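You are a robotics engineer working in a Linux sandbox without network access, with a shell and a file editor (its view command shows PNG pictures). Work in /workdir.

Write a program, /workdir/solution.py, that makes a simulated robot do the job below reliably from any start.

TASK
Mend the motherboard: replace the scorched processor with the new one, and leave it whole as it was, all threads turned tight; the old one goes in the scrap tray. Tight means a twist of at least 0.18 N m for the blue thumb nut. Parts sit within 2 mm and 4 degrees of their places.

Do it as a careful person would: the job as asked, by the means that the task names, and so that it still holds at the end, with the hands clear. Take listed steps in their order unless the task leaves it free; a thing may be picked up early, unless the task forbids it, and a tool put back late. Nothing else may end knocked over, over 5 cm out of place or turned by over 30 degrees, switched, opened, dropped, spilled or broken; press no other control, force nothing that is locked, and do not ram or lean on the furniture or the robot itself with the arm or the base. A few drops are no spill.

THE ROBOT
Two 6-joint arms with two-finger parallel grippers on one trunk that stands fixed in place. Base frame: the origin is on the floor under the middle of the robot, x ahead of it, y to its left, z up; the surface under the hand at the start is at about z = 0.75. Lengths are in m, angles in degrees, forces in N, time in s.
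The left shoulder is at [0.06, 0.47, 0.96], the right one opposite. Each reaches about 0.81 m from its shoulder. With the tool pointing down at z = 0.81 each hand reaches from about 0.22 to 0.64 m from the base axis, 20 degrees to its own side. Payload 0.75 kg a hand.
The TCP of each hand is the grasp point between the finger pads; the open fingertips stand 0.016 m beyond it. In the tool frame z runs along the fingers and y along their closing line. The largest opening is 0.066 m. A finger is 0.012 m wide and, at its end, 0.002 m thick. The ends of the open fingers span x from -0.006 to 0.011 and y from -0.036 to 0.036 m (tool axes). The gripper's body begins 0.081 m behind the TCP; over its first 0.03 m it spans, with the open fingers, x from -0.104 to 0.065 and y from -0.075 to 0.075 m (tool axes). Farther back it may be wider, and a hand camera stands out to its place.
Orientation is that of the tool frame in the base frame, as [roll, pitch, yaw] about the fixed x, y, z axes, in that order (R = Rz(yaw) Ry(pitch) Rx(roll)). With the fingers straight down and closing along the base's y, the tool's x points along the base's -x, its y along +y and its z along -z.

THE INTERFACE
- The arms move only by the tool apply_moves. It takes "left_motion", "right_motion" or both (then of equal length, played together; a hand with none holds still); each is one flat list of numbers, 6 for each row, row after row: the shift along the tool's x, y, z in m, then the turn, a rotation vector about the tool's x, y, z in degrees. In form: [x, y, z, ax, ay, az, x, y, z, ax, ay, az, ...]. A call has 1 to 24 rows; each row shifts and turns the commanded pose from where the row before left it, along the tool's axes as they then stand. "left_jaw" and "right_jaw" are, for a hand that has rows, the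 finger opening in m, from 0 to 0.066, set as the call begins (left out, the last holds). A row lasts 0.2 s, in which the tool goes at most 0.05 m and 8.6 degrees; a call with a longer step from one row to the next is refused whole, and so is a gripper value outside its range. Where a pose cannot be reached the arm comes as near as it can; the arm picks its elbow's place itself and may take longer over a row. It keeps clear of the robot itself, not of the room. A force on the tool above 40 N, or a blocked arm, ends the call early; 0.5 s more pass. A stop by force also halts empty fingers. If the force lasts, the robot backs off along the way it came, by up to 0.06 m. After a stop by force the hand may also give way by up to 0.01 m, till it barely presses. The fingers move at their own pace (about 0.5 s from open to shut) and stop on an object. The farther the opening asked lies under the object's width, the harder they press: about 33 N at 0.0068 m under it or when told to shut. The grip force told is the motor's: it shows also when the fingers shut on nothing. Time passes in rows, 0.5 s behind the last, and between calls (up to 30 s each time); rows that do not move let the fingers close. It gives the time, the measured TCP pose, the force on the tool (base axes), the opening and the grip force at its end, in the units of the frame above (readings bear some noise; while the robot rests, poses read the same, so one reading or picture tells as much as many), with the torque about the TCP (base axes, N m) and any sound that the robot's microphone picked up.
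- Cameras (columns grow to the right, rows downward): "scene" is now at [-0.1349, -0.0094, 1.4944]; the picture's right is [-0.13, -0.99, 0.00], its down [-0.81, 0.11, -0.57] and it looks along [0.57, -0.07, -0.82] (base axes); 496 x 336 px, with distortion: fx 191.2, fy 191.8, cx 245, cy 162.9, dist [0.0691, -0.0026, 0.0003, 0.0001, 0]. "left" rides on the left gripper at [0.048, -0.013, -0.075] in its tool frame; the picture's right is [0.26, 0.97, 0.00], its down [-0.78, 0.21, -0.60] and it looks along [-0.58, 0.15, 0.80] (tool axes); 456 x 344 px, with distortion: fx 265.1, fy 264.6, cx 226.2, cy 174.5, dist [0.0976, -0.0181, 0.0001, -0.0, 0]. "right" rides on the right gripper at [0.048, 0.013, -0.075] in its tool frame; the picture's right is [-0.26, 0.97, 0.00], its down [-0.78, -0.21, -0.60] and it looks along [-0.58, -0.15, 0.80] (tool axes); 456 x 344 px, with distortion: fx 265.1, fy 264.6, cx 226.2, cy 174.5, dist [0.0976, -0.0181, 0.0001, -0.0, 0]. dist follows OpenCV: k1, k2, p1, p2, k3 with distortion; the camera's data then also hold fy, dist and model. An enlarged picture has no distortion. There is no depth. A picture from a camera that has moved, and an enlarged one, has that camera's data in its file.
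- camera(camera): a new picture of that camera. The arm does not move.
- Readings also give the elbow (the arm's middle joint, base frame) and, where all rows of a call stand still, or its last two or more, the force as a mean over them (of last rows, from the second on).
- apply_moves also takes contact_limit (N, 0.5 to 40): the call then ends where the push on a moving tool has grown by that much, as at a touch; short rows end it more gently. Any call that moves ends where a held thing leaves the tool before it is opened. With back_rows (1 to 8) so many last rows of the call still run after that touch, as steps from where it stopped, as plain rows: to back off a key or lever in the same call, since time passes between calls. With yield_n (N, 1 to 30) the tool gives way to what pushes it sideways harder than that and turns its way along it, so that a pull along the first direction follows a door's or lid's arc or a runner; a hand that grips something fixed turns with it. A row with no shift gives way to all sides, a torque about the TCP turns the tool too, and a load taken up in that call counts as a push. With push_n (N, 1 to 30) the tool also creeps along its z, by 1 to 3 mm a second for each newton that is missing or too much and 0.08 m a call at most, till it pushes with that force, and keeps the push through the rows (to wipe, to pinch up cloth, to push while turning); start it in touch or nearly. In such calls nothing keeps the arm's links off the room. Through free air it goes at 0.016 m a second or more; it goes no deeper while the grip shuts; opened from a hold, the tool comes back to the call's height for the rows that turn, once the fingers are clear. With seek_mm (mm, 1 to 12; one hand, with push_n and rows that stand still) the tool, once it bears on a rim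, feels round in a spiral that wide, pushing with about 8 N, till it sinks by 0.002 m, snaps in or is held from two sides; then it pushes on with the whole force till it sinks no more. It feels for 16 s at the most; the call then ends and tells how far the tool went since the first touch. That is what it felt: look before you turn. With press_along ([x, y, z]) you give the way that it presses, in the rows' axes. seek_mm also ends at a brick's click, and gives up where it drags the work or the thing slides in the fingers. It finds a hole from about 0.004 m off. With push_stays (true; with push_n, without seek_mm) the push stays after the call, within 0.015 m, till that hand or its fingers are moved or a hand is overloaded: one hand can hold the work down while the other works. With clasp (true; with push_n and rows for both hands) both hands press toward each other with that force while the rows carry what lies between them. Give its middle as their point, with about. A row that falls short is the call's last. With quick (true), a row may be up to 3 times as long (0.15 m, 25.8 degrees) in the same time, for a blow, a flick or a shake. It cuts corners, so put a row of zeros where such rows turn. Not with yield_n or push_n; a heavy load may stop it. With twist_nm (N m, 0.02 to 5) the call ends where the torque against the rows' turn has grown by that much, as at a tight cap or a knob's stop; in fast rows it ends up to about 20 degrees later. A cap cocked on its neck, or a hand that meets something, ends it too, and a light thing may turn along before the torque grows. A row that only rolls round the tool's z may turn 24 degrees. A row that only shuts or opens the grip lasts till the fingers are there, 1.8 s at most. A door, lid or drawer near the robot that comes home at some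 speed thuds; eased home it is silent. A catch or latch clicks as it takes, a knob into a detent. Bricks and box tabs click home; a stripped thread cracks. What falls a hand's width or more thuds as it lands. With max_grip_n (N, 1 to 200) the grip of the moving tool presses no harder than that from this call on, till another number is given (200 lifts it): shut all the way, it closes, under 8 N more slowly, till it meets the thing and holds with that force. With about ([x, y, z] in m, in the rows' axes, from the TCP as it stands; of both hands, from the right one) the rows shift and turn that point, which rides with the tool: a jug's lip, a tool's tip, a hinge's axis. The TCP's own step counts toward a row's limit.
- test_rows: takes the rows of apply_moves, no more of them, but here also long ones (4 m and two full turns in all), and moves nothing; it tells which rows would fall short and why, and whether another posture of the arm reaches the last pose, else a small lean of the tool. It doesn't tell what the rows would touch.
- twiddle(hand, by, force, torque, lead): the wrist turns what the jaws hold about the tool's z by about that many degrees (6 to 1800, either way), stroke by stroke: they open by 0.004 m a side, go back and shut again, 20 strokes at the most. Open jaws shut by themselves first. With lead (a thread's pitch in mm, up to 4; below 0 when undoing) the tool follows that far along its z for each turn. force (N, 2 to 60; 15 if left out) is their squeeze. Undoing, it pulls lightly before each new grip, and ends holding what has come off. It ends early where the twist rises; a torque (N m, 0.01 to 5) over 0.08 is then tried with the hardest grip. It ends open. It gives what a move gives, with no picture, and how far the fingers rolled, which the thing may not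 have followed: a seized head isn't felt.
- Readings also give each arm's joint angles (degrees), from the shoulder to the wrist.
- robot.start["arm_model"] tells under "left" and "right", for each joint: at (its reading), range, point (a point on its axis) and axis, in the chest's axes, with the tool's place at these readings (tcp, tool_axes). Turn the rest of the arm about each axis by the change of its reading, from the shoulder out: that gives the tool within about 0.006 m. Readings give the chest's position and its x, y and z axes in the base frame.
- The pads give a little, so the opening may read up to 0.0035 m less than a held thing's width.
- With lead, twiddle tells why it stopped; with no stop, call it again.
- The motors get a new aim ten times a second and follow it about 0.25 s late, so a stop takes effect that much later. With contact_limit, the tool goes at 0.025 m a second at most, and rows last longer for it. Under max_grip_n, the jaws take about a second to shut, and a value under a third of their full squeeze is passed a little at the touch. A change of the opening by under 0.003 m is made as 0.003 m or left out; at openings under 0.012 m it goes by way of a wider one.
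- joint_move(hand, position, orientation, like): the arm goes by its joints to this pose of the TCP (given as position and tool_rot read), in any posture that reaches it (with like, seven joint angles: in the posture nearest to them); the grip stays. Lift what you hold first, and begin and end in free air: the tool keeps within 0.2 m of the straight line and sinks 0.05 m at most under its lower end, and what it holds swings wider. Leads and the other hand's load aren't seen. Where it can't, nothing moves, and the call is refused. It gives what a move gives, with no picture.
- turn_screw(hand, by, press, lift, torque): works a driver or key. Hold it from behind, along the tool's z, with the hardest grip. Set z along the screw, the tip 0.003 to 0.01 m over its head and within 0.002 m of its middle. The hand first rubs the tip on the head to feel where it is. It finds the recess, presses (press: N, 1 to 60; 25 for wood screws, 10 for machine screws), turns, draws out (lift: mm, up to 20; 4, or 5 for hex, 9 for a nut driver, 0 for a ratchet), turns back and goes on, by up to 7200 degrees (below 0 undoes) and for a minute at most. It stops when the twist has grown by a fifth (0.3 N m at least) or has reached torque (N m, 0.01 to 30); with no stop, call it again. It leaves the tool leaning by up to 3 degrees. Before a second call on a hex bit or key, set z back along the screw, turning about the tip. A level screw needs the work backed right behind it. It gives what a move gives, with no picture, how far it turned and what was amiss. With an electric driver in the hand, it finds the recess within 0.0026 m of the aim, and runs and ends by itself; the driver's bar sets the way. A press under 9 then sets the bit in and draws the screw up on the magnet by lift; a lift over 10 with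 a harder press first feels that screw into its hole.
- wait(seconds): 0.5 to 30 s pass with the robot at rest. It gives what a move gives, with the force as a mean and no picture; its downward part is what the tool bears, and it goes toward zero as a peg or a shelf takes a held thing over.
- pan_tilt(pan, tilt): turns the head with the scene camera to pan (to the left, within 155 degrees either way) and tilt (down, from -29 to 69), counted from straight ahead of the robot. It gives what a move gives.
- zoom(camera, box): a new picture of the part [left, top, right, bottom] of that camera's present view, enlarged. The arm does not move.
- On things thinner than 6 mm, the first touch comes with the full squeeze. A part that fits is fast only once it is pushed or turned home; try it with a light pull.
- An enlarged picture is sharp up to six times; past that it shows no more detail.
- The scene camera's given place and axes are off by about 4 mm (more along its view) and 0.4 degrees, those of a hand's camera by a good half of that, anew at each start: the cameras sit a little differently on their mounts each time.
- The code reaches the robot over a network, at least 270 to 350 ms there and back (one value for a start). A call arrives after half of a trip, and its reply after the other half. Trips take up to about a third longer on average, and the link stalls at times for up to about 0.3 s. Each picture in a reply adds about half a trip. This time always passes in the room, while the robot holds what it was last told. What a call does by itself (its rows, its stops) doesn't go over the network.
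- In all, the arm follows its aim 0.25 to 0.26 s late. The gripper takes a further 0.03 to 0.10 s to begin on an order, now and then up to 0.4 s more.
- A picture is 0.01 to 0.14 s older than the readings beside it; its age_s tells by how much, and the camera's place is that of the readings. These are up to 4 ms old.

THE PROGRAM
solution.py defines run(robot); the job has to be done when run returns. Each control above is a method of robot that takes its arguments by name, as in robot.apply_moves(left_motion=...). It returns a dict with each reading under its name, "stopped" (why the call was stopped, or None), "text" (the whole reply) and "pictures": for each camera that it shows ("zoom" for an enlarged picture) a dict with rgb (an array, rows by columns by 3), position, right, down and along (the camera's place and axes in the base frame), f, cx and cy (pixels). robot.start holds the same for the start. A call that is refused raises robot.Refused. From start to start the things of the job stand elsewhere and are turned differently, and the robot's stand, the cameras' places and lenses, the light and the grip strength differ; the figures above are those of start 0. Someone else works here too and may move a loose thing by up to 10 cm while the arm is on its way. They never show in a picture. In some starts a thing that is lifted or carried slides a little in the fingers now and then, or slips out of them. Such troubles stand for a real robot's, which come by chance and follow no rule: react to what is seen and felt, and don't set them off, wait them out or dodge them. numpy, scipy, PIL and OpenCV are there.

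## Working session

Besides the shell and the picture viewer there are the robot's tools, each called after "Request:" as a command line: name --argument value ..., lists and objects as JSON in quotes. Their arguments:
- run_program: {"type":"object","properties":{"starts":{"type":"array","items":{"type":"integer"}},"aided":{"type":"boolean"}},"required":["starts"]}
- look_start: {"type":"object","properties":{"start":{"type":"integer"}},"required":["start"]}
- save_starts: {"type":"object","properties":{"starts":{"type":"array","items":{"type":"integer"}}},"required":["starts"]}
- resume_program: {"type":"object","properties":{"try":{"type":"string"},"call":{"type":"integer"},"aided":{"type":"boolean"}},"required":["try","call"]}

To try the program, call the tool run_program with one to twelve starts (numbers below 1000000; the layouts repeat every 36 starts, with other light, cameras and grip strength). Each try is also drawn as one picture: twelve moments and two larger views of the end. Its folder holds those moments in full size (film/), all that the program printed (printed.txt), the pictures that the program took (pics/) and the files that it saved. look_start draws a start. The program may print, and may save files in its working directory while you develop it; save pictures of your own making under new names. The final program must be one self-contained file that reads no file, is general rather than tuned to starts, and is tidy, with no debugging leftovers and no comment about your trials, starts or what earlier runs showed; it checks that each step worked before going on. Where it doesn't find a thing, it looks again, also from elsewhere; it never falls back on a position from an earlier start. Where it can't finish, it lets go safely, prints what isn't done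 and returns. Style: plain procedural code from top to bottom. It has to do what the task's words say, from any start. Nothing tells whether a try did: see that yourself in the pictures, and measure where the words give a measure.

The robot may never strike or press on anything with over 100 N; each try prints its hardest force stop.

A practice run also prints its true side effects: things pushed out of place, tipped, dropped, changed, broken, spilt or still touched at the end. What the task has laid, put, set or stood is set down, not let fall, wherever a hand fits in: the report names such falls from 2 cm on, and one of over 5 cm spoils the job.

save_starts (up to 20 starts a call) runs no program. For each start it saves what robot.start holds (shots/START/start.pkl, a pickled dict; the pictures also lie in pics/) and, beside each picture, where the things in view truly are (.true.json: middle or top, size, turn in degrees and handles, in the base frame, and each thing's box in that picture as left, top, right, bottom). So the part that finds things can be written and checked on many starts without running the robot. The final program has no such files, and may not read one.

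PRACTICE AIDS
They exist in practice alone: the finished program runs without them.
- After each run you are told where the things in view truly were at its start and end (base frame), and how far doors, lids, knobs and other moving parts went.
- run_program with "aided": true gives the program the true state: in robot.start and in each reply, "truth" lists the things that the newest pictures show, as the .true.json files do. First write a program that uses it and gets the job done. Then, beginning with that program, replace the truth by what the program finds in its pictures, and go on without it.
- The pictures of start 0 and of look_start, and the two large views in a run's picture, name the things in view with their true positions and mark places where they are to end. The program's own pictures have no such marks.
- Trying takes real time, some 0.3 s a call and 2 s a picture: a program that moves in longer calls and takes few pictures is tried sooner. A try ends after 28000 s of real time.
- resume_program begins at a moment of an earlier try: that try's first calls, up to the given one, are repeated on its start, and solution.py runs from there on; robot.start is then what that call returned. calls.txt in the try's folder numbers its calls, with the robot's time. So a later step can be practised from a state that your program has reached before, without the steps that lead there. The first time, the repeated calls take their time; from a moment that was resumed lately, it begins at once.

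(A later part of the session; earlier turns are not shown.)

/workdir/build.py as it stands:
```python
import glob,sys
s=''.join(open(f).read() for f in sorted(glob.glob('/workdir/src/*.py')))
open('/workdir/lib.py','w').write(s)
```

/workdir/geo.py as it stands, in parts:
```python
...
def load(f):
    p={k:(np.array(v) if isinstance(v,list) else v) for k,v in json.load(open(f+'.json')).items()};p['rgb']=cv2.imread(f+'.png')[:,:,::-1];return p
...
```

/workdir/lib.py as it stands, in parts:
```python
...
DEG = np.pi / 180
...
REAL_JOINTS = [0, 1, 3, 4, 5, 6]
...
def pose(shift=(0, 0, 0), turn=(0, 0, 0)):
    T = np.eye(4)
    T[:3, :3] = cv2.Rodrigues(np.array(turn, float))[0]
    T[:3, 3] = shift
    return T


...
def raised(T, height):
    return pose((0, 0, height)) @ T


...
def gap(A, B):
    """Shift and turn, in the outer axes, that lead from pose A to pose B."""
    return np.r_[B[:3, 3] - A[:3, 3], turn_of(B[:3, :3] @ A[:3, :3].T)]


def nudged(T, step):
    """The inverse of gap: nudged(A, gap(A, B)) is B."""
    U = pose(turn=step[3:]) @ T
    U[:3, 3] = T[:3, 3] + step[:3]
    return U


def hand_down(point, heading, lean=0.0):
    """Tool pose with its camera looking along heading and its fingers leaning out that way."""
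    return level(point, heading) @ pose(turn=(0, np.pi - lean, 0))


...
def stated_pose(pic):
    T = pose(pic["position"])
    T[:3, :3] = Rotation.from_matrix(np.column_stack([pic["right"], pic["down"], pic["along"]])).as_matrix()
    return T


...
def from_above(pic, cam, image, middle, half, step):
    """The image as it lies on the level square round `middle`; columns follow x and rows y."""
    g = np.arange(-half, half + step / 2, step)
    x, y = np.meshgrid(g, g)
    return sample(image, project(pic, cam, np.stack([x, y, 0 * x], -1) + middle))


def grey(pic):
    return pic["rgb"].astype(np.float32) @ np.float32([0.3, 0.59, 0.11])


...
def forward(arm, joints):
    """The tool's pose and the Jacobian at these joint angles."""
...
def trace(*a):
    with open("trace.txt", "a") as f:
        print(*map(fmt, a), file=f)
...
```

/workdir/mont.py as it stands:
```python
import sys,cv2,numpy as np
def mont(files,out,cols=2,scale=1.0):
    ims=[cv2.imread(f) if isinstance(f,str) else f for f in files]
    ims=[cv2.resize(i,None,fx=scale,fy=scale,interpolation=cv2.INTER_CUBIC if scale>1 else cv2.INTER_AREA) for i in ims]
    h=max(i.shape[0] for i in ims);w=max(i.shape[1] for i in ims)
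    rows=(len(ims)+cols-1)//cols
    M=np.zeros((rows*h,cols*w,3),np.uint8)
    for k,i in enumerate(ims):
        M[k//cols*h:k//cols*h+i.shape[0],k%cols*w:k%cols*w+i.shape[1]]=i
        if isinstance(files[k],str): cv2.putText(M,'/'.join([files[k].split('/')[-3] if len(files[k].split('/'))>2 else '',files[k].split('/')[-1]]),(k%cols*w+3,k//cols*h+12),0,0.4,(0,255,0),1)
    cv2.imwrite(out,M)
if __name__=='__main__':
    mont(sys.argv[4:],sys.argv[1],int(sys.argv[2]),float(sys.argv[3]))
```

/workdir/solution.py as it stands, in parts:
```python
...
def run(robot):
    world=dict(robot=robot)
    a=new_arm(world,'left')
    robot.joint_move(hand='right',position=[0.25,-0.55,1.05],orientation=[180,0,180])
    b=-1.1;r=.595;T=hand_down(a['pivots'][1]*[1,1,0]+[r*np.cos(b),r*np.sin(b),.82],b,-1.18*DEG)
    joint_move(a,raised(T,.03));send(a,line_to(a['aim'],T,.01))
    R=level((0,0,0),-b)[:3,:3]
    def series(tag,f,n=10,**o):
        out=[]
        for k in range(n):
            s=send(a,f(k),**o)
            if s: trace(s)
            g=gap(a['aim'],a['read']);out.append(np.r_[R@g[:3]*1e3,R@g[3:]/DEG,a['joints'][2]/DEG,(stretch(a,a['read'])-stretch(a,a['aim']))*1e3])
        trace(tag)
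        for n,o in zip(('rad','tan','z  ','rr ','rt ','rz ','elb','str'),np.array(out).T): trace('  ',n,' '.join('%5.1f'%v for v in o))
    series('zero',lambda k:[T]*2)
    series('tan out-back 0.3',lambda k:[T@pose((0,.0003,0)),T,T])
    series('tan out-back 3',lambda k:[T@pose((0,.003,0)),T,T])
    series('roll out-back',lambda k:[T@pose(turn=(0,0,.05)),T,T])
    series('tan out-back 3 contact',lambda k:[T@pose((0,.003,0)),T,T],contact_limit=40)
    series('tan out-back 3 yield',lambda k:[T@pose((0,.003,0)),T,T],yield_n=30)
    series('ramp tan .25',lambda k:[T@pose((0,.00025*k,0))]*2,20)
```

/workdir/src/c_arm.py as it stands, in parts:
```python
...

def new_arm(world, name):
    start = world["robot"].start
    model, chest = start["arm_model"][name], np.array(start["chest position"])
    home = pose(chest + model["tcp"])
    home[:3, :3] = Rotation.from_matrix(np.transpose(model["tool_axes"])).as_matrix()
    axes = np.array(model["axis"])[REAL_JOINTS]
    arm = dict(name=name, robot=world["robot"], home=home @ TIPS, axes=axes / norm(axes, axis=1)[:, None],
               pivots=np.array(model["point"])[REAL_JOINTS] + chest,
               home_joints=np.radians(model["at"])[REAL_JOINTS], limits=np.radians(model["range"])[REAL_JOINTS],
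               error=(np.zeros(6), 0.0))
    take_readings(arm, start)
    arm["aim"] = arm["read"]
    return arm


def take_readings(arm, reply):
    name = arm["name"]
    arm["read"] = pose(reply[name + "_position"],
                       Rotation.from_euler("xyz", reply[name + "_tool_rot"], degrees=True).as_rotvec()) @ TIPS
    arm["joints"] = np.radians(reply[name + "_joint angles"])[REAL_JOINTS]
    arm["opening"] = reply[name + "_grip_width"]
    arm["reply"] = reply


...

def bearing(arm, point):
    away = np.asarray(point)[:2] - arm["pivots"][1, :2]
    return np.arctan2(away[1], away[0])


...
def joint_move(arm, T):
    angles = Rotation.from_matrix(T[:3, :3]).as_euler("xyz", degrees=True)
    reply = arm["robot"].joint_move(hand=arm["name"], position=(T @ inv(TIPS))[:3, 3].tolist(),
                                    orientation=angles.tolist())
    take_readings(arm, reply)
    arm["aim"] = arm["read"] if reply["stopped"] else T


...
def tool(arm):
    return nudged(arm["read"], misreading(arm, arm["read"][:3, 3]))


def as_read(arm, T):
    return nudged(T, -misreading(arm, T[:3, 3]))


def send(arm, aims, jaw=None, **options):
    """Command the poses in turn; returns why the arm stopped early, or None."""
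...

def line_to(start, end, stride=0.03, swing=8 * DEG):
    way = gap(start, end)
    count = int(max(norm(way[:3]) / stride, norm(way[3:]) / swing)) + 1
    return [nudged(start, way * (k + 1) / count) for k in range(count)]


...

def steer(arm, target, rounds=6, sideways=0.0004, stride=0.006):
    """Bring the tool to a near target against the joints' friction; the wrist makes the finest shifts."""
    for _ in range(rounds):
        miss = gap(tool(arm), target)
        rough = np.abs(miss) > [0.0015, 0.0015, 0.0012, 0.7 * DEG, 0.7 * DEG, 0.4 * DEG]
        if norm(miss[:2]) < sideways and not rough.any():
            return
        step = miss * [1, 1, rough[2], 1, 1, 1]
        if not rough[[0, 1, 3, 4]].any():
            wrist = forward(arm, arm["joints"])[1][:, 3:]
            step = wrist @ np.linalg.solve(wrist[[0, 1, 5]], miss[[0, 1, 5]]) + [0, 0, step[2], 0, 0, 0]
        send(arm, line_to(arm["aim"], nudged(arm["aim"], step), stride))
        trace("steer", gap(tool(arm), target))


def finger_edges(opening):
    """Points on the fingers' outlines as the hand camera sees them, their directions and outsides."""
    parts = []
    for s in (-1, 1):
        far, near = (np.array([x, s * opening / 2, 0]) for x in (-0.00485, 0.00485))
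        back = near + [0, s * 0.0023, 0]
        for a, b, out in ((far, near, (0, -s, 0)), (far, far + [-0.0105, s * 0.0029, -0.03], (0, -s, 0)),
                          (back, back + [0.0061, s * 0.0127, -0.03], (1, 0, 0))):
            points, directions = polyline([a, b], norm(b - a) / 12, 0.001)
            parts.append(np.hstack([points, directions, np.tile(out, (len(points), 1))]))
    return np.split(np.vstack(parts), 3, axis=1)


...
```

Request:
run_program --starts '[12]' --aided true

```text
start 12: the program crashed; ended at 3 s after 2 calls; force stops 0; side effects: none; picture: runs/016_start12/film.png
truly, at the start (base frame, m): returned motherboard middle [0.424, 0.023, 0.772], turned -64.0 degrees; new processor middle [0.413, 0.195, 0.759], turned 100.0 degrees; heat sink middle [0.428, 0.025, 0.797], turned -64.0 degrees; blue thumb nut middle [0.4, 0.085, 0.794], turned -64.0 degrees; blue thumb nut middle [0.457, -0.034, 0.794], turned -64.0 degrees; scrap tray top [0.485, -0.212, 0.754], turned -72.0 degrees; scrap tray middle [0.485, -0.212, 0.761], turned -72.0 degrees; processor holder middle [0.405, 0.247, 0.76], turned -83.0 degrees; processor change leaflet middle [0.703, 0.002, 0.883], turned -96.0 degrees
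truly, at the end (base frame, m): returned motherboard middle [0.424, 0.023, 0.772], turned -64.0 degrees; new processor middle [0.413, 0.195, 0.759], turned 100.0 degrees; heat sink middle [0.428, 0.025, 0.797], turned -64.0 degrees; blue thumb nut middle [0.4, 0.085, 0.794], turned -64.0 degrees; blue thumb nut middle [0.457, -0.034, 0.794], turned -64.0 degrees; scrap tray top [0.485, -0.212, 0.754], turned -72.0 degrees; processor holder middle [0.405, 0.247, 0.76], turned -83.0 degrees; processor change leaflet middle [0.703, 0.002, 0.883], turned -96.0 degrees
Traceback (most recent call last):
  File "solution.py", line 8, in run
    joint_move(a,raised(T,.03));send(a,line_to(a['aim'],T,.01))
    ~~~~~~~~~~^^^^^^^^^^^^^^^^^
  File "/workdir/lib.py", line 431, in joint_move
    reply = arm["robot"].joint_move(hand=arm["name"], position=(T @ inv(TIPS))[:3, 3].tolist(),
Refused: it found no way there; nothing moved
```

```bash
cd /workdir && cat runs/016*/trace.txt
```

```text
cat: 'runs/016*/trace.txt': No such file or directory
```

```bash
cd /workdir && sed -i 's/b=-1.1;r=.595/b=-1.35;r=.585/' solution.py
```

```text
(no output)
```

Request:
run_program --starts '[12]' --aided true

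```text
start 12: the program ran to its end; ended at 118 s after 83 calls; force stops 0; side effects: none; picture: runs/017_start12/film.png
truly, at the start (base frame, m): returned motherboard middle [0.424, 0.023, 0.772], turned -64.0 degrees; new processor middle [0.413, 0.195, 0.759], turned 100.0 degrees; heat sink middle [0.428, 0.025, 0.797], turned -64.0 degrees; blue thumb nut middle [0.4, 0.085, 0.794], turned -64.0 degrees; blue thumb nut middle [0.457, -0.034, 0.794], turned -64.0 degrees; scrap tray top [0.485, -0.212, 0.754], turned -72.0 degrees; scrap tray middle [0.485, -0.212, 0.761], turned -72.0 degrees; processor holder middle [0.405, 0.247, 0.76], turned -83.0 degrees; processor change leaflet middle [0.703, 0.002, 0.883], turned -96.0 degrees
truly, at the end (base frame, m): returned motherboard middle [0.424, 0.023, 0.772], turned -64.0 degrees; new processor middle [0.413, 0.195, 0.759], turned 100.0 degrees; heat sink middle [0.428, 0.025, 0.797], turned -64.0 degrees; blue thumb nut middle [0.4, 0.085, 0.794], turned -64.0 degrees; blue thumb nut middle [0.457, -0.034, 0.794], turned -64.0 degrees; scrap tray top [0.485, -0.212, 0.754], turned -72.0 degrees; scrap tray middle [0.485, -0.212, 0.761], turned -72.0 degrees; processor holder middle [0.405, 0.247, 0.76], turned -83.0 degrees
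```

```bash
cd /workdir && cat runs/017*/trace.txt
```

```text
zero
   rad  -3.1  -3.1  -3.1  -3.1  -3.1  -3.1  -3.1  -3.0  -3.0  -3.0
   tan  -2.6  -2.6  -2.6  -2.5  -2.5  -2.5  -2.5  -2.5  -2.5  -2.5
   z    15.3  15.3  15.3  15.3  15.3  15.3  15.3  15.3  15.3  15.3
   rr    0.0   0.0   0.0   0.0   0.0   0.0   0.0   0.0   0.0   0.0
   rt    0.9   0.9   0.9   0.9   0.9   0.9   0.9   0.9   0.9   0.9
   rz   -1.2  -1.2  -1.2  -1.2  -1.2  -1.2  -1.2  -1.2  -1.2  -1.2
   elb  25.5  25.5  25.5  25.5  25.5  25.5  25.5  25.5  25.5  25.5
   str   2.4   2.4   2.4   2.5   2.5   2.5   2.5   2.5   2.5   2.5
tan out-back 0.3
   rad  -3.0  -3.0  -3.0  -3.0  -3.0  -3.0  -3.0  -3.0  -3.0  -3.0
   tan  -2.5  -2.5  -2.6  -2.6  -2.6  -2.6  -2.6  -2.6  -2.6  -2.6
   z    15.3  15.2  15.1  15.1  15.3  15.0  15.0  15.4  15.1  15.1
   rr    0.0  -0.1  -0.1  -0.2  -0.2  -0.2  -0.2  -0.2  -0.2  -0.2
   rt    0.9   0.8   0.5   0.4   0.7   0.6   0.6   0.7   0.7   0.7
   rz   -1.2  -1.1  -1.0  -1.0  -0.9  -0.9  -0.9  -0.9  -0.9  -0.9
   elb  25.5  26.2  27.6  27.9  26.6  26.9  27.0  26.3  26.6  26.7
   str   2.5   2.2   1.1   0.7   1.8   1.4   1.4   1.8   1.8   1.8
tan out-back 3
   rad  -2.9  -3.1  -3.0  -3.0  -2.5  -2.5  -2.4  -2.4  -2.4  -2.4
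   tan  -2.6  -2.6  -2.6  -2.6  -2.4  -2.4  -2.4  -2.4  -2.4  -2.4
   z    15.0  15.4  15.3  15.3  15.2  15.0  15.4  15.0  15.0  14.9
   rr   -0.2  -0.2  -0.2  -0.3  -0.3  -0.3  -0.3  -0.3  -0.3  -0.3
   rt    0.4   0.5   0.7   0.7   0.8   0.6   0.7   0.6   0.6   0.6
   rz   -0.9  -0.7  -0.8  -0.8  -1.1  -1.1  -1.1  -1.1  -1.1  -1.1
   elb  27.8  27.5  26.6  26.4  25.3  26.0  25.4  25.9  25.9  26.0
   str   0.8   1.0   1.8   1.9   2.7   2.0   2.4   2.1   2.1   2.0
roll out-back
   rad  -2.3  -2.4  -2.3  -2.5  -2.3  -2.3  -2.3  -1.7  -1.9  -2.0
   tan  -2.4  -2.4  -2.4  -2.4  -2.3  -2.4  -2.3  -2.2  -2.3  -2.3
   z    15.3  15.4  14.9  15.3  15.3  15.3  15.3  15.0  15.3  15.0
   rr   -0.3  -0.3  -0.5  -0.3  -0.3  -0.3  -0.3  -0.4  -0.3  -0.3
   rt    0.6   0.6   0.5   0.5   0.6   0.6   0.6   0.6   0.6   0.6
   rz   -1.3  -1.1  -1.1  -0.8  -0.9  -1.0  -1.1  -1.8  -1.3  -1.0
   elb  26.0  26.0  26.8  27.1  26.1  26.0  26.0  25.4  25.2  25.5
   str   2.2   2.1   1.7   1.6   2.1   2.2   2.2   2.7   2.5   2.4
tan out-back 3 contact
   rad  -2.3  -2.2  -2.1  -2.1  -2.1  -1.9  -2.0  -2.2  -2.1  -2.1
   tan  -2.3  -2.3  -2.3  -2.3  -2.3  -2.3  -2.3  -2.4  -2.3  -2.3
   z    15.4  15.4  15.3  15.1  15.4  15.1  15.1  15.3  15.4  15.3
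   rr   -0.2  -0.2  -0.2  -0.2  -0.2  -0.2  -0.3  -0.3  -0.3  -0.3
   rt    0.7   0.8   0.9   0.8   0.9   0.9   0.5   0.5   0.6   0.6
   rz   -0.7  -0.8  -0.8  -0.9  -0.9  -0.9  -0.7  -0.5  -0.5  -0.5
   elb  25.6  24.7  24.2  24.4  23.8  23.6  26.4  26.4  25.8  25.9
   str   2.6   3.0   3.4   3.1   3.5   3.6   2.1   1.9   2.3   2.3
tan out-back 3 yield
   rad  -2.1  -2.1  -2.1  -2.1  -2.1  -2.1  -2.1  -2.1  -2.1  -2.1
   tan  -2.3  -2.3  -2.3  -2.3  -2.3  -2.3  -2.3  -2.3  -2.3  -2.3
   z    15.3  15.2  15.2  15.2  15.2  15.2  15.2  15.2  15.2  15.2
   rr   -0.3  -0.3  -0.3  -0.3  -0.3  -0.3  -0.3  -0.3  -0.3  -0.3
   rt    0.6   0.6   0.6   0.6   0.6   0.6   0.6   0.6   0.6   0.6
   rz   -0.5  -0.5  -0.5  -0.5  -0.5  -0.5  -0.5  -0.5  -0.5  -0.5
   elb  25.9  25.9  25.9  25.9  25.9  25.9  25.9  25.9  25.9  25.9
   str   2.3   2.3   2.3   2.3   2.3   2.3   2.3   2.3   2.3   2.3
ramp tan .25
   rad  -2.1  -2.1  -2.1  -2.1  -2.1  -2.1  -2.1  -2.1  -2.1  -2.1  -2.1  -2.1  -2.1  -2.1  -2.1  -2.0  -2.0  -2.0  -1.9  -1.9
   tan  -2.3  -2.6  -2.8  -3.1  -3.3  -3.6  -3.8  -4.1  -4.3  -4.6  -4.8  -5.1  -5.3  -5.6  -5.8  -6.0  -6.3  -6.5  -6.8  -7.0
   z    15.2  15.2  15.2  15.2  15.2  15.2  15.2  15.2  15.2  15.2  15.2  15.2  15.2  15.3  15.2  15.4  15.4  15.4  15.4  15.4
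   rr   -0.3  -0.3  -0.3  -0.3  -0.3  -0.3  -0.3  -0.3  -0.3  -0.3  -0.3  -0.3  -0.3  -0.3  -0.4  -0.4  -0.4  -0.4  -0.4  -0.4
   rt    0.6   0.6   0.6   0.6   0.6   0.6   0.6   0.6   0.6   0.6   0.6   0.6   0.6   0.6   0.6   0.7   0.7   0.7   0.7   0.7
   rz   -0.5  -0.5  -0.5  -0.5  -0.5  -0.5  -0.5  -0.5  -0.5  -0.5  -0.5  -0.5  -0.5  -0.5  -0.5  -0.6  -0.6  -0.7  -0.7  -0.7
   elb  25.9  25.9  25.9  25.9  25.9  25.9  25.9  25.9  25.9  25.9  25.9  25.9  25.9  25.9  25.9  25.3  25.2  25.2  25.2  25.1
   str   2.3   2.3   2.3   2.3   2.3   2.3   2.3   2.3   2.3   2.3   2.3   2.3   2.3   2.3   2.3   2.8   2.8   2.8   2.9   2.9
```

```bash
cd /workdir && ls runs/017_start12/film | tail -4; grep -n "b=" runs/017_start12/solution.py; python3 mont.py pics/m1.png 2 0.8 $(ls runs/017_start12/film/*.png | tail -2)
```

```text
08_86s.png
09_97s.png
10_110s.png
11_118s.png
7:    b=-1.35;r=.585;T=hand_down(a['pivots'][1]*[1,1,0]+[r*np.cos(b),r*np.sin(b),.82],b,-1.18*DEG)
```

View /workdir/pics/m1.png

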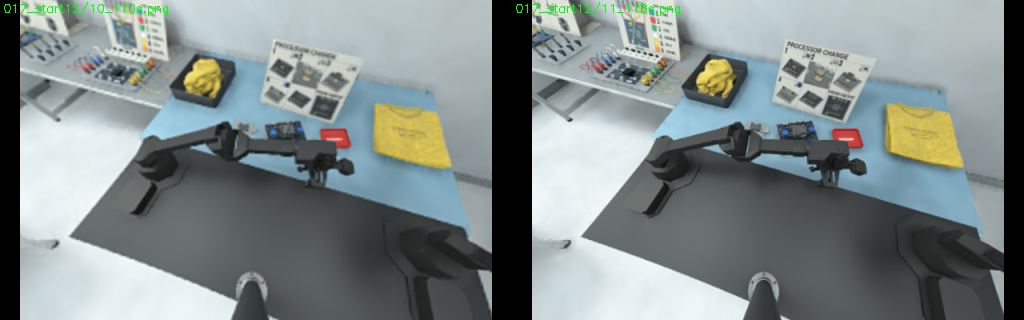

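```bash
cd /workdir && sed -i 's/b=-1.35;r=.585/b=-1.17;r=.58/; s/np.sin(b),.82\]/np.sin(b),.81]/' solution.py && cat >> solution.py <<'EOF'
    series('ramp tan .25 yield',lambda k:[T@pose((0,.00025*(19-k),0))]*2,20,yield_n=30)
    series('ramp rad .25 yield',lambda k:[T@pose((.00025*k,0,0))]*2,20,yield_n=30)
    series('ramp rad .25',lambda k:[T@pose((.00025*(19-k),0,0))]*2,20)
    J=forward(a,a['joints'])[1]
    series('ramp j4 yield',lambda k:[nudged(T,J[:,4]*.07*DEG*min(k,20-k))]*2,20,yield_n=30)
    series('ramp j3 yield',lambda k:[nudged(T,J[:,3]*.07*DEG*min(k,20-k))]*2,20,yield_n=30)
EOF
sed -i "s/g=gap(a\['aim'\],a\['read'\]);out/g=gap(T,a['read']);out/" solution.py
python3 - <<'EOF'
from lib import *
for s in (0,5,12,20,33):
    p=pickle.load(open(f'shots/{s}/start.pkl','rb'))['pictures']['scene'];cam=stated_pose(p)
    top=from_above(p,cam,grey(p),(0.2,0,0.834),0.3,0.002)
    print(s,[round(-0.1+0.002*(100+np.argmax(top[r,104:200]-top[r,100:196])+2),3) for r in (25,75,150,225,275)])
EOF
```

```text
0 [np.float64(0.198), np.float64(0.192), np.float64(0.2), np.float64(0.178), np.float64(0.178)]
5 [np.float64(0.196), np.float64(0.186), np.float64(0.196), np.float64(0.174), np.float64(0.174)]
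12 [np.float64(0.17), np.float64(0.172), np.float64(0.172), np.float64(0.174), np.float64(0.174)]
20 [np.float64(0.182), np.float64(0.182), np.float64(0.18), np.float64(0.264), np.float64(0.18)]
33 [np.float64(0.186), np.float64(0.186), np.float64(0.184), np.float64(0.184), np.float64(0.186)]
```

Request:
run_program --starts '[12]' --aided true

```text
start 12: the program ran to its end; ended at 246 s after 183 calls; force stops 0; side effects: none; picture: runs/018_start12/film.png
truly, at the start (base frame, m): returned motherboard middle [0.424, 0.023, 0.772], turned -64.0 degrees; new processor middle [0.413, 0.195, 0.759], turned 100.0 degrees; heat sink middle [0.428, 0.025, 0.797], turned -64.0 degrees; blue thumb nut middle [0.4, 0.085, 0.794], turned -64.0 degrees; blue thumb nut middle [0.457, -0.034, 0.794], turned -64.0 degrees; scrap tray top [0.485, -0.212, 0.754], turned -72.0 degrees; scrap tray middle [0.485, -0.212, 0.761], turned -72.0 degrees; processor holder middle [0.405, 0.247, 0.76], turned -83.0 degrees; processor change leaflet middle [0.703, 0.002, 0.883], turned -96.0 degrees
truly, at the end (base frame, m): returned motherboard middle [0.424, 0.023, 0.772], turned -64.0 degrees; new processor middle [0.413, 0.195, 0.759], turned 100.0 degrees; heat sink middle [0.428, 0.025, 0.797], turned -64.0 degrees; blue thumb nut middle [0.4, 0.085, 0.794], turned -64.0 degrees; scrap tray middle [0.485, -0.212, 0.761], turned -72.0 degrees; processor holder middle [0.405, 0.247, 0.76], turned -83.0 degrees; processor change leaflet middle [0.703, 0.002, 0.883], turned -96.0 degrees
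```

```bash
cd /workdir && grep -v "rr \|rz " runs/018*/trace.txt
```

```text
zero
   rad  -1.4  -1.6  -2.4  -2.5  -2.4  -2.6  -2.6  -2.7  -2.9  -3.0
   tan  -1.3  -1.2  -1.0  -1.1  -1.0  -0.9  -1.1  -1.1  -1.1  -1.0
   z    -4.9  -5.4  -6.8  -7.2  -7.7  -8.0  -8.4  -8.7  -8.9  -8.8
   rt    0.9   0.9   1.1   1.1   1.1   1.2   1.2   1.2   1.3   1.3
   elb  34.1  34.1  34.3  34.4  34.4  34.4  34.4  34.5  34.5  34.5
   str   1.5   1.2   1.1   0.9   1.0   1.2   1.0   0.9   1.2   1.1
tan out-back 0.3
   rad  -3.4  -3.6  -6.2  -6.3  -5.8  -4.0  -4.0  -4.1  -4.1  -4.2
   tan  -1.0  -0.9  -1.0  -1.0  -1.0  -0.8  -0.8  -0.8  -0.8  -0.7
   z    -9.3  -9.5 -15.3 -15.3 -14.1 -12.3 -12.4 -12.4 -12.5 -12.5
   rt    1.4   1.4   1.9   1.9   1.8   1.5   1.5   1.5   1.5   1.5
   elb  34.6  34.6  35.7  35.7  35.5  35.1  35.1  35.1  35.1  35.1
   str   1.0   0.8  -0.5  -0.6  -0.4   0.4   0.4   0.3   0.3   0.2
tan out-back 3
   rad  -6.5  -6.5  -4.3  -3.0  -3.3  -4.5  -4.8  -4.7  -4.3  -4.6
   tan  -0.4  -0.4  -0.1  -0.3  -0.1  -0.2  -0.2  -0.2  -0.1  -0.1
   z   -15.8 -15.8 -12.2  -8.9 -11.3 -13.4 -12.4 -12.3 -12.0 -13.8
   rt    2.0   2.0   1.6   1.3   1.4   1.6   1.7   1.7   1.6   1.7
   elb  35.8  35.8  35.2  34.5  34.7  35.1  35.0  34.9  34.8  35.1
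   str  -0.4  -0.4   0.5   1.0   0.8   0.2   0.4   0.5   0.5   0.4
roll out-back
   rad  -6.1  -6.1  -6.2  -6.2  -3.8  -4.2  -4.9  -4.1  -5.0  -4.9
   tan  -0.4  -0.1  -0.5   0.0  -0.2   0.3   0.1  -0.5   0.6   0.0
   z   -19.2 -18.9 -18.7 -17.3 -11.2 -13.9 -13.8 -14.4 -14.7 -16.2
   rt    1.9   1.9   1.9   1.9   1.5   1.5   1.7   1.4   1.7   1.6
   elb  36.2  36.1  36.2  36.0  34.9  35.3  35.3  35.4  35.5  35.7
   str  -0.8  -0.7  -0.8  -0.7   0.8   0.1   0.1  -0.2  -0.0  -0.4
tan out-back 3 contact
   rad  -5.8  -5.0  -4.9  -5.2  -5.4  -5.3  -6.2  -5.9  -6.1  -6.1
   tan   0.1   0.4   0.3   0.4   0.5   0.4   0.2   0.2   0.1   0.1
   z   -17.3 -16.1 -16.4 -16.6 -17.4 -15.3 -17.8 -17.8 -17.5 -17.3
   rt    1.8   1.6   1.6   1.7   1.7   1.7   1.8   1.7   1.8   1.8
   elb  36.0  35.8  35.8  35.8  36.1  35.7  36.2  36.2  36.2  36.2
   str  -0.7  -0.5  -0.4  -0.4  -0.6  -0.4  -1.1  -1.2  -1.0  -0.9
tan out-back 3 yield
   rad  -5.9  -5.9  -5.9  -6.0  -5.9  -5.8  -5.9  -5.8  -5.8  -5.8
   tan   0.3   0.3   0.2   0.2   0.2   0.2  -0.0  -0.1  -0.1  -0.2
   z   -16.8 -16.5 -16.3 -16.4 -16.2 -16.0 -15.6 -15.4 -15.2 -15.1
   rt    1.8   1.8   1.8   1.7   1.7   1.7   1.7   1.7   1.7   1.7
   elb  36.2  36.2  36.2  36.2  36.2  36.2  36.2  36.1  36.1  36.1
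   str  -0.7  -0.7  -0.7  -1.2  -1.1  -0.9  -1.0  -0.9  -0.9  -0.8
ramp tan .25
   rad  -5.6  -5.5  -5.8  -6.1  -6.1  -6.2  -6.5  -6.4  -6.4  -6.4  -6.4  -6.2  -6.1  -6.0  -5.9  -5.7  -4.7  -4.6  -4.5  -4.5
   tan  -0.1  -0.2  -0.1  -0.2  -0.2  -0.1   0.1   0.2   0.2   0.3   0.4   0.8   0.8   0.9   1.0   1.1   1.6   1.6   1.9   2.3
   z   -15.0 -14.9 -16.2 -17.1 -17.1 -16.9 -16.4 -16.2 -16.1 -16.0 -15.9 -15.7 -15.5 -15.3 -15.1 -14.4 -12.4 -12.3 -12.1 -12.0
   rt    1.6   1.6   1.6   1.7   1.7   1.7   1.8   1.8   1.8   1.8   1.8   1.7   1.7   1.7   1.6   1.6   1.4   1.4   1.4   1.4
   elb  36.1  36.1  36.3  36.5  36.6  36.6  36.6  36.5  36.5  36.5  36.5  36.5  36.5  36.5  36.4  36.4  36.0  35.9  35.9  35.9
   str  -1.0  -0.9  -1.3  -1.3  -1.3  -1.4  -1.3  -1.2  -1.2  -1.1  -1.2  -1.3  -1.2  -1.1  -1.3  -1.1  -0.7  -0.5  -0.4  -0.4
ramp tan .25 yield
   rad  -4.3  -4.3  -4.1  -4.3  -4.2  -4.3  -4.2  -4.1  -4.1  -4.0  -4.0  -4.0  -4.0  -3.8  -3.7  -3.8  -4.2  -4.2  -4.2  -4.2
   tan   2.4   2.6   2.6   2.7   2.8   2.8   2.9   2.9   2.9   2.8   2.8   2.8   2.8   2.7   2.7   2.6   2.3   2.2   1.8   1.7
   z   -11.9 -11.8 -11.7 -11.5 -11.3 -11.4 -11.4 -11.4 -11.4 -11.4 -11.4 -11.3 -11.3 -11.3 -11.2 -11.2 -12.6 -12.6 -12.6 -12.3
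   rt    1.3   1.3   1.3   1.4   1.3   1.3   1.3   1.3   1.3   1.3   1.3   1.3   1.3   1.2   1.2   1.2   1.4   1.4   1.4   1.4
   elb  35.8  35.8  35.8  35.7  35.7  35.6  35.6  35.6  35.6  35.5  35.5  35.5  35.5  35.5  35.4  35.4  35.7  35.7  35.7  35.7
   str  -0.6  -0.5  -0.4  -0.2  -0.4  -0.5  -0.4  -0.4  -0.4  -0.3  -0.3  -0.2  -0.2  -0.4  -0.3  -0.3  -0.1  -0.2  -0.1  -0.1
ramp rad .25 yield
   rad  -4.3  -4.3  -4.3  -4.3  -5.6  -5.6  -5.7  -5.8  -7.1  -7.1  -7.1  -7.1  -9.4  -9.4  -9.4  -9.4  -9.4 -11.1 -11.1 -11.0
   tan   1.6   1.6   1.5   1.4   1.4   1.4   1.3   1.2   1.2   1.1   1.0   1.0   0.9   0.8   0.8   0.8   0.8   0.8   0.7   0.6
   z   -12.3 -12.3 -12.3 -12.3 -15.3 -15.3 -15.3 -15.2 -17.7 -17.6 -17.5 -17.4 -21.5 -21.3 -21.0 -20.8 -20.5 -23.4 -23.1 -22.7
   rt    1.4   1.4   1.4   1.4   1.7   1.7   1.7   1.7   1.9   1.9   1.9   1.9   2.3   2.3   2.3   2.2   2.2   2.5   2.4   2.4
   elb  35.7  35.7  35.7  35.7  36.2  36.2  36.3  36.3  36.8  36.8  36.9  36.9  37.8  37.8  37.8  37.9  37.9  38.6  38.6  38.7
   str  -0.2   0.1   0.3   0.5   0.3   0.5   0.8   0.9   0.4   0.6   0.8   1.1   0.3   0.5   0.8   0.7   1.0   0.4   0.3   0.7
ramp rad .25
   rad -11.0 -10.8 -10.7 -10.6 -10.5 -10.2  -9.6  -7.5  -7.3  -5.3  -5.1  -5.0  -4.3  -4.2  -3.4  -2.7  -2.6  -2.5  -2.4  -2.4
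   tan   0.6   0.5   0.5   0.5   0.5   0.3   0.5   0.4   0.5   0.4   0.5   0.4   0.4   0.4   0.5   0.4   0.4   0.4   0.3   0.3
   z   -22.4 -22.1 -21.6 -21.1 -20.7 -19.9 -18.3 -14.5 -14.3 -10.2 -10.1 -10.1  -8.4  -8.3  -7.0  -6.7  -6.7  -6.7  -6.8  -6.9
   rt    2.4   2.4   2.3   2.3   2.2   2.2   2.1   1.7   1.6   1.2   1.2   1.1   1.0   1.0   1.0   0.9   0.9   0.9   0.9   0.9
   elb  38.7  38.7  38.7  38.7  38.7  38.6  38.3  37.6  37.6  36.8  36.8  36.7  36.4  36.4  35.8  35.2  35.1  35.1  35.1  35.0
   str   0.7   0.6   0.2   0.1  -0.4  -0.3  -0.2   0.5   0.1   0.8   0.6   0.1   0.3   0.2   0.9   1.1   0.9   0.7   0.6   0.3
ramp j4 yield
   rad  -2.3  -2.3  -2.2  -2.5  -2.6  -4.1  -4.0  -3.9  -3.8  -3.8  -4.9  -5.0  -5.1  -5.3  -5.2  -5.1  -3.3  -3.0  -3.3  -3.4
   tan   0.3   0.3   0.2   0.4   0.3   0.3   0.3   0.3   0.3   0.3   0.2   0.2   0.2   0.2   0.1   0.1   1.1   1.0   0.8   0.8
   z    -7.0  -7.1  -7.2  -7.8  -8.1  -7.3  -7.3  -7.3  -7.4  -7.4 -10.0 -10.2 -10.3 -10.3 -10.2 -10.1  -7.2  -7.2 -11.5 -11.5
   rt    0.9   0.9   0.9   0.9   1.0   1.7   1.7   1.7   1.6   1.6   1.9   1.9   1.9   2.0   1.9   1.9   1.6   1.5   1.5   1.5
   elb  35.0  35.0  35.0  35.0  35.1  33.9  33.9  33.8  33.8  33.7  34.2  34.2  34.2  34.3  34.2  34.2  33.6  33.6  34.3  34.3
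   str   0.4   0.4   0.5   0.1   0.3   1.5   1.7   1.7   1.5   1.5   1.3   1.1   1.0   1.2   0.9   1.0   2.0   1.9   1.2   1.1
ramp j3 yield
   rad  -3.3  -3.2  -3.2  -3.4  -3.3  -3.2  -2.9  -2.9  -2.9  -2.8  -2.7  -2.7  -2.6  -2.6  -2.5  -2.9  -2.9  -2.9  -2.9  -2.8
   tan   0.8   0.8   0.7   0.7   0.6   0.6  -1.3  -1.3  -1.3  -1.4  -1.5  -1.5  -1.5  -1.5  -1.6  -1.4  -0.8  -0.8  -0.8  -0.9
   z   -11.4 -11.3 -11.2 -11.1 -11.0 -10.9 -11.0 -11.0 -11.1 -11.1 -11.1 -11.1 -11.1 -11.1 -11.1 -11.6 -11.4 -11.3 -11.3 -11.2
   rt    1.5   1.5   1.5   1.5   1.5   1.5   1.5   1.5   1.5   1.5   1.5   1.5   1.4   1.4   1.4   1.5   1.5   1.5   1.5   1.5
   elb  34.3  34.2  34.2  34.2  34.1  34.1  34.1  34.1  34.0  34.0  34.0  34.0  34.0  34.0  34.0  34.1  34.1  34.0  34.0  34.0
   str   1.2   1.3   1.3   1.2   1.3   1.4   1.7   1.7   1.7   1.8   1.8   1.8   1.6   1.6   1.7   1.6   1.6   1.6   1.6   1.7
```

```bash
cd /workdir && python3 - <<'EOF'
c=open('src/c_arm.py').read()
c=c.replace('''def new_arm(''','''# How far each joint stays beyond its command after it has turned backward or forward: first guess and bounds.
LAG = np.radians([[0.15, 1.7, 0.7, 0.15, 0.2, 0.15], [-0.15, 0.4, 0.1, -0.15, -0.2, -0.15]])
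LAG_PLAY = np.radians([0.3, 0.9, 0.6, 0.4, 0.5, 0.5])


def new_arm(''')
c=c.replace("error=(np.zeros(6), 0.0))","error=(np.zeros(6), 0.0), lag=LAG.copy())")
c=c.replace('''    arm["joints"] = np.radians(reply[name + "_joint angles"])[REAL_JOINTS]
''','''    joints = np.radians(reply[name + "_joint angles"])[REAL_JOINTS]
    T, J = forward(arm, joints)
    noise = np.diag([0.03] * 3 + [2.0] * 3)
    arm["joints"] = joints + J.T @ np.linalg.solve(J @ J.T + noise, gap(T, arm["read"]))
''')
c=c.replace('''def bearing(''','''def joints_for(arm, T, joints):
    """The joint angles, near the given ones, that bring the tool to T."""
    for _ in range(12):
        now, J = forward(arm, joints)
        step = J.T @ np.linalg.solve(J @ J.T + 1e-5 * np.eye(6), gap(now, T))
        joints = joints + np.clip(step, -0.3, 0.3)
        if norm(step) < 1e-4:
            break
    return joints


def bearing(''')
i=c.index('def steer(');j=c.index('def finger_edges')
c=c[:i]+'''def drive(arm, goals, **options):
    """Lead the joints through the goals, each commanded ahead by its friction, and let them rest at the last."""
    lag, way, commands = arm["lag"], np.zeros(6), []
    for last, goal in zip([arm["joints"]] + goals, goals):
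        way = np.where(np.abs(goal - last) > 0.02 * DEG, np.sign(goal - last), way)
        commands.append(goal - lag.mean(0) + way * (lag[0] - lag[1]) / 2)
    commands += [commands[-1]] * 2 + [goals[-1] - lag.mean(0)]
    # The arm ignores steps under 1 mm; a shake that stays within the shoulder's friction makes it heed them.
    shake = np.array([0, 0.16 * DEG * (way[1] == 0), 0, 0, 0, 0])
    stopped = send(arm, [forward(arm, q + shake * (-1) ** k)[0] for k, q in enumerate(commands)],
                   yield_n=30, **options)
    if not stopped:
        moved = np.array([way < 0, way > 0])
        arm["lag"] = np.clip(lag + 0.8 * moved * (arm["joints"] - goals[-1]), LAG - LAG_PLAY, LAG + LAG_PLAY)
    return stopped


def follow(arm, path, **options):
    goals = [arm["joints"]]
    for T in path:
        goals.append(joints_for(arm, as_read(arm, T), goals[-1]))
    return drive(arm, goals[1:], **options)


def fine_step(arm, target):
    """The turn of shoulder and wrist that gives the target's place and heading; the tool tilts a little."""
    step = np.zeros(6)
    J = forward(arm, arm["joints"])[1]
    step[[1, 3, 4, 5]] = np.linalg.solve(J[[0, 1, 2, 5]][:, [1, 3, 4, 5]], gap(tool(arm), target)[[0, 1, 2, 5]])
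    return step


def steer(arm, target, rounds=6, within=0.0003):
    """Bring the tool to a near target; the wrist makes the finest shifts."""
    for _ in range(rounds):
        miss = gap(tool(arm), target)
        if (np.abs(miss) > [0.003, 0.003, 0.005, DEG, DEG, 3 * DEG]).any():
            follow(arm, line_to(tool(arm), target, 0.008))
        else:
            step = fine_step(arm, target)
            step[1] *= abs(miss[2]) > 0.0008
            if norm(step * [0, 1, 0, 0.21, 0.21, 0.06]) < within:
                return
            drive(arm, [arm["joints"] + step])
        trace("steer", gap(tool(arm), target), fine_step(arm, target)[3:] * 210, arm["reply"]["time_s"])


'''+c[j:]
c=c.replace("swing=8 * DEG","swing=7 * DEG")
open('src/c_arm.py','w').write(c)
EOF
python3 build.py
cat > solution.py <<'EOF'
import sys;sys.path.insert(0,'/workdir')
from lib import *
def run(robot):
    world=dict(robot=robot)
    a=new_arm(world,'left')
    robot.joint_move(hand='right',position=[0.25,-0.55,1.05],orientation=[180,0,180])
    rng=np.random.default_rng(0)
    for r in(.5,.575):
        b=-1.05;T=hand_down(a['pivots'][1]*[1,1,0]+[r*np.cos(b),r*np.sin(b),.84],b,-1.18*DEG)
        joint_move(a,raised(T,.03))
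        for k in range(6):
            U=nudged(T,rng.normal(size=6)*[.003,.003,.002,.005,.005,.02])
            trace('--',r,gap(tool(a),U));steer(a,U)
        trace(a['lag']/DEG)
        take_readings(a,robot.wait(seconds=5));trace('after 5 s',gap(tool(a),U))
        for sw in(20,7):
          for d in(-100,100,100,-100):
            A=a['aim'];P=line_to(U,nudged(U,[0,0,0,0,0,d*DEG]),swing=sw*DEG)
            try: follow(a,P);U=P[-1];trace('roll',gap(tool(a),U),a['reply']['time_s'])
            except robot.Refused as e: trace(e);a['aim']=A;break
EOF
```

```text
(no output)
```

Request:
run_program --starts '[12]' --aided true

```text
start 12: the program ran to its end; ended at 163 s after 78 calls; force stops 0; side effects: none; picture: runs/019_start12/film.png
truly, at the start (base frame, m): returned motherboard middle [0.424, 0.023, 0.772], turned -64.0 degrees; new processor middle [0.413, 0.195, 0.759], turned 100.0 degrees; heat sink middle [0.428, 0.025, 0.797], turned -64.0 degrees; blue thumb nut middle [0.4, 0.085, 0.794], turned -64.0 degrees; blue thumb nut middle [0.457, -0.034, 0.794], turned -64.0 degrees; scrap tray top [0.485, -0.212, 0.754], turned -72.0 degrees; scrap tray middle [0.485, -0.212, 0.761], turned -72.0 degrees; processor holder middle [0.405, 0.247, 0.76], turned -83.0 degrees; processor change leaflet middle [0.703, 0.002, 0.883], turned -96.0 degrees
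truly, at the end (base frame, m): returned motherboard middle [0.424, 0.023, 0.772], turned -64.0 degrees; new processor middle [0.413, 0.195, 0.759], turned 100.0 degrees; heat sink middle [0.428, 0.025, 0.797], turned -64.0 degrees; blue thumb nut middle [0.4, 0.085, 0.794], turned -64.0 degrees; scrap tray top [0.485, -0.212, 0.754], turned -72.0 degrees; scrap tray middle [0.485, -0.212, 0.761], turned -72.0 degrees; processor holder middle [0.405, 0.247, 0.76], turned -83.0 degrees; processor change leaflet middle [0.703, 0.002, 0.883], turned -96.0 degrees
```

```bash
cd /workdir && cat runs/019*/trace.txt
```

```text
-- 0.5 [2.8 -4.6 -23.0|-0.9 -0.8 0.0]
steer [-0.3 0.5 -0.2|0.0 -0.0 -0.1] [-0.    0.52 -0.53] 6
steer [-0.4 -0.8 -0.5|-0.3 -0.1 0.1] [ 0.73 -0.59 -0.04] 7.6
steer [-0.6 1.3 -0.2|0.3 -0.0 -0.0] [-0.12  1.31 -0.12] 9.3
steer [-0.7 0.2 -0.1|-0.0 0.1 0.1] [0.54 0.48 0.02] 11
steer [0.5 -1.2 -0.3|-0.4 -0.3 -0.0] [ 0.19 -1.32 -0.23] 12.7
steer [0.7 -0.2 0.7|-0.0 -0.3 -0.0] [-0.51 -0.35  0.  ] 14.4
-- 0.5 [4.2 3.0 -2.0|-0.4 -0.3 -0.4]
steer [0.3 -1.1 3.2|-0.2 -0.2 -0.0] [ 0.36 -0.3  -0.19] 16.1
steer [-0.2 -0.0 1.2|0.1 -0.0 -0.0] [ 0.19  0.35 -0.12] 17.8
steer [-0.4 0.1 1.0|0.2 0.0 -0.0] [ 0.32  0.51 -0.17] 19.4
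steer [0.2 0.5 -0.5|0.4 -0.1 -0.1] [-0.49  0.2  -0.25] 21.1
steer [0.1 0.4 -0.6|0.5 -0.1 0.3] [-0.35  0.18  1.17] 22.8
steer [0.1 0.3 -0.8|0.5 -0.1 0.3] [-0.3   0.05  1.15] 24.5
-- 0.5 [-10.8 -3.1 -1.9|0.6 -0.0 -0.1]
steer [0.7 -0.8 0.0|-0.4 -0.0 -0.1] [-0.22 -1.04 -0.35] 26.3
steer [0.3 -0.4 -0.2|-0.2 0.1 -0.1] [-0.06 -0.5  -0.41] 28
steer [0.0 -0.1 0.0|-0.1 0.2 -0.1] [ 0.   -0.05 -0.43] 29.7
-- 0.5 [8.2 3.7 2.3|0.5 0.2 0.6]
steer [0.9 0.1 0.4|-0.1 -0.0 0.4] [-0.9  -0.27  1.62] 31.6
steer [0.6 0.1 0.2|-0.1 0.1 0.1] [-0.61 -0.18  0.42] 33.4
steer [0.3 0.1 0.2|-0.1 0.2 0.1] [-0.31 -0.01  0.32] 35
steer [0.5 -0.3 0.0|-0.2 0.2 0.1] [-0.28 -0.51  0.31] 36.7
steer [-0.2 0.3 -0.2|0.1 0.3 -0.1] [ 0.04  0.36 -0.55] 38.4
steer [-0.9 1.0 0.3|0.2 0.4 -0.1] [ 0.27  1.31 -0.64] 40.1
-- 0.5 [0.6 -1.8 -1.0|-0.4 0.5 -0.3]
steer [-0.4 -0.1 -0.4|0.0 0.7 0.1] [ 0.41 -0.04  0.21] 41.8
steer [0.2 -0.2 -0.4|-0.0 0.6 -0.1] [-0.02 -0.39 -0.36] 43.5
steer [0.5 -0.7 -0.5|-0.1 0.5 -0.1] [-0.09 -0.92 -0.33] 45.2
steer [-0.6 -0.6 -0.8|-0.0 0.8 0.2] [ 0.83 -0.37  0.44] 46.9
steer [0.2 -0.1 -0.2|0.1 0.6 -0.1] [-0.07 -0.23 -0.35] 48.6
-- 0.5 [-5.6 -1.0 0.9|0.5 0.8 0.1]
steer [-0.1 -0.9 -0.4|-0.2 -0.0 0.1] [ 0.5  -0.85  0.37] 50.3
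steer [0.4 0.3 -0.5|0.2 -0.1 -0.1] [-0.5  -0.05 -0.03] 52
steer [0.3 0.3 -0.7|0.2 -0.1 -0.1] [-0.41 -0.05 -0.06] 53.7
steer [0.2 0.3 -0.9|0.2 -0.1 -0.1] [-0.32 -0.05 -0.1 ] 55.4
steer [-0.9 -1.0 1.9|-0.2 0.1 0.2] [ 1.3  -0.01  0.08] 57.1
steer [0.3 -0.1 1.5|-0.0 -0.3 -0.1] [-0.26  0.12 -0.12] 58.7
[[ 0.17  2.18  0.89  0.17  0.02  0.02]
 [-0.1   0.47  0.16  0.07 -0.2  -0.2 ]]
after 5 s [-0.1 0.6 1.2|0.2 -0.2 -0.1]
row 1 steps farther than a row can; nothing moved
roll [-0.4 0.4 -0.6|0.2 0.2 0.1] 69.5
roll [0.3 1.1 -1.5|0.0 0.1 0.1] 74
roll [-2.2 -0.3 -1.0|0.1 0.2 -0.2] 78.5
roll [-1.0 0.9 -0.0|0.1 0.1 -0.1] 83.1
-- 0.575 [1.3 -2.4 -19.7|-0.2 -0.9 1.7]
steer [-0.6 -1.6 1.5|-0.3 -0.1 -0.2] [ 1.31 -0.72 -0.84] 87.2
steer [0.6 -0.6 0.7|-0.0 -0.4 -0.2] [-0.24 -0.67 -0.8 ] 88.9
steer [0.4 -0.3 0.8|0.1 -0.4 0.1] [-0.21 -0.27  0.3 ] 90.6
steer [0.6 -0.4 1.5|-0.0 -0.4 0.1] [-0.33 -0.34  0.3 ] 92.5
steer [0.8 -0.7 2.2|-0.0 -0.4 0.1] [-0.36 -0.54  0.31] 94.1
steer [-0.2 -1.4 3.6|-0.1 -0.1 -0.2] [ 0.9  -0.33 -0.84] 95.8
-- 0.575 [5.8 1.3 2.6|-0.6 0.7 0.3]
steer [0.5 0.3 -1.1|0.2 -0.0 0.2] [-0.56 -0.16  0.67] 97.6
steer [0.4 -0.9 -0.2|-0.3 -0.1 -0.0] [ 0.11 -0.96 -0.09] 99.3
steer [0.2 -0.7 -1.1|-0.2 -0.0 -0.0] [ 0.18 -0.85 -0.09] 101
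steer [0.1 -0.5 2.9|-0.1 0.0 -0.0] [ 0.22  0.12 -0.09] 102.7
steer [0.2 0.0 1.1|0.0 0.0 -0.0] [-0.14  0.15 -0.08] 104.3
steer [0.5 -0.2 -1.0|0.0 0.0 -0.0] [-0.29 -0.59 -0.07] 106.1
-- 0.575 [1.8 1.4 -0.8|-0.2 -0.4 -1.5]
steer [0.6 0.8 0.9|-0.3 -0.1 -0.2] [-0.86  0.6  -0.72] 107.9
steer [-0.2 -0.7 0.8|-0.7 0.1 -0.0] [ 0.53 -0.3  -0.04] 109.6
steer [-0.3 -0.3 -1.1|-0.3 0.3 -0.0] [ 0.35 -0.32 -0.04] 111.5
steer [0.3 -0.6 1.7|-0.7 0.0 -0.0] [ 0.03 -0.31 -0.01] 113.2
steer [0.1 -0.3 0.0|-0.5 0.0 -0.0] [ 0.08 -0.33 -0.03] 114.8
steer [0.0 -0.2 -0.1|-0.5 0.0 -0.0] [ 0.11 -0.22 -0.03] 116.5
-- 0.575 [-9.3 -3.0 0.1|0.0 -0.3 -1.5]
steer [0.4 1.5 -0.9|0.2 0.1 0.3] [-1.05  0.89  1.13] 118.4
steer [0.1 0.5 -1.0|-0.1 0.3 -0.0] [-0.29  0.2   0.  ] 120.1
steer [-0.4 0.1 -1.9|-0.1 0.4 -0.0] [ 0.27 -0.13 -0.03] 121.8
steer [-0.5 0.2 -0.6|-0.1 0.4 -0.0] [ 0.3   0.26 -0.04] 123.5
steer [0.1 0.9 -2.9|0.1 0.3 -0.0] [-0.51  0.19  0.01] 125.1
steer [-0.5 0.2 2.3|-0.5 0.2 -0.0] [ 0.34  0.89 -0.04] 126.8
-- 0.575 [2.0 -4.5 5.0|-0.8 0.6 0.5]
steer [0.4 1.2 -4.0|0.3 0.1 0.1] [-0.95  0.08  0.53] 128.5
steer [-0.1 0.8 -4.1|0.1 0.2 0.1] [-0.28 -0.06  0.53] 130.1
steer [0.2 -0.2 2.2|-0.5 0.0 -0.2] [-0.04  0.21 -0.56] 131.8
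steer [-0.1 0.4 3.8|-0.3 0.1 -0.2] [-0.11  1.11 -0.57] 133.5
steer [0.5 -0.8 3.6|-0.4 0.1 0.2] [-0.08 -0.17  0.9 ] 135.2
steer [0.3 -1.1 -1.2|-0.3 0.1 -0.1] [ 0.27 -1.34 -0.21] 136.8
-- 0.575 [6.4 6.3 -3.4|-0.8 0.0 1.0]
steer [-0.1 -0.3 0.8|-0.2 -0.1 -0.1] [ 0.22 -0.01 -0.32] 138.7
[[ 0.17  2.42  0.25  0.02  0.46  0.11]
 [-0.11  0.45  0.4  -0.03 -0.63 -0.07]]
after 5 s [0.0 -0.5 1.2|-0.2 -0.1 -0.1]
row 1 steps farther than a row can; nothing moved
roll [-0.0 0.8 -1.8|0.2 0.0 0.2] 149.4
roll [0.6 0.9 -2.3|0.1 0.2 0.1] 153.9
roll [-0.6 -0.2 4.6|-0.2 -0.1 -0.1] 158.4
roll [0.2 -1.2 3.8|-0.6 -0.3 -0.2] 162.9
```

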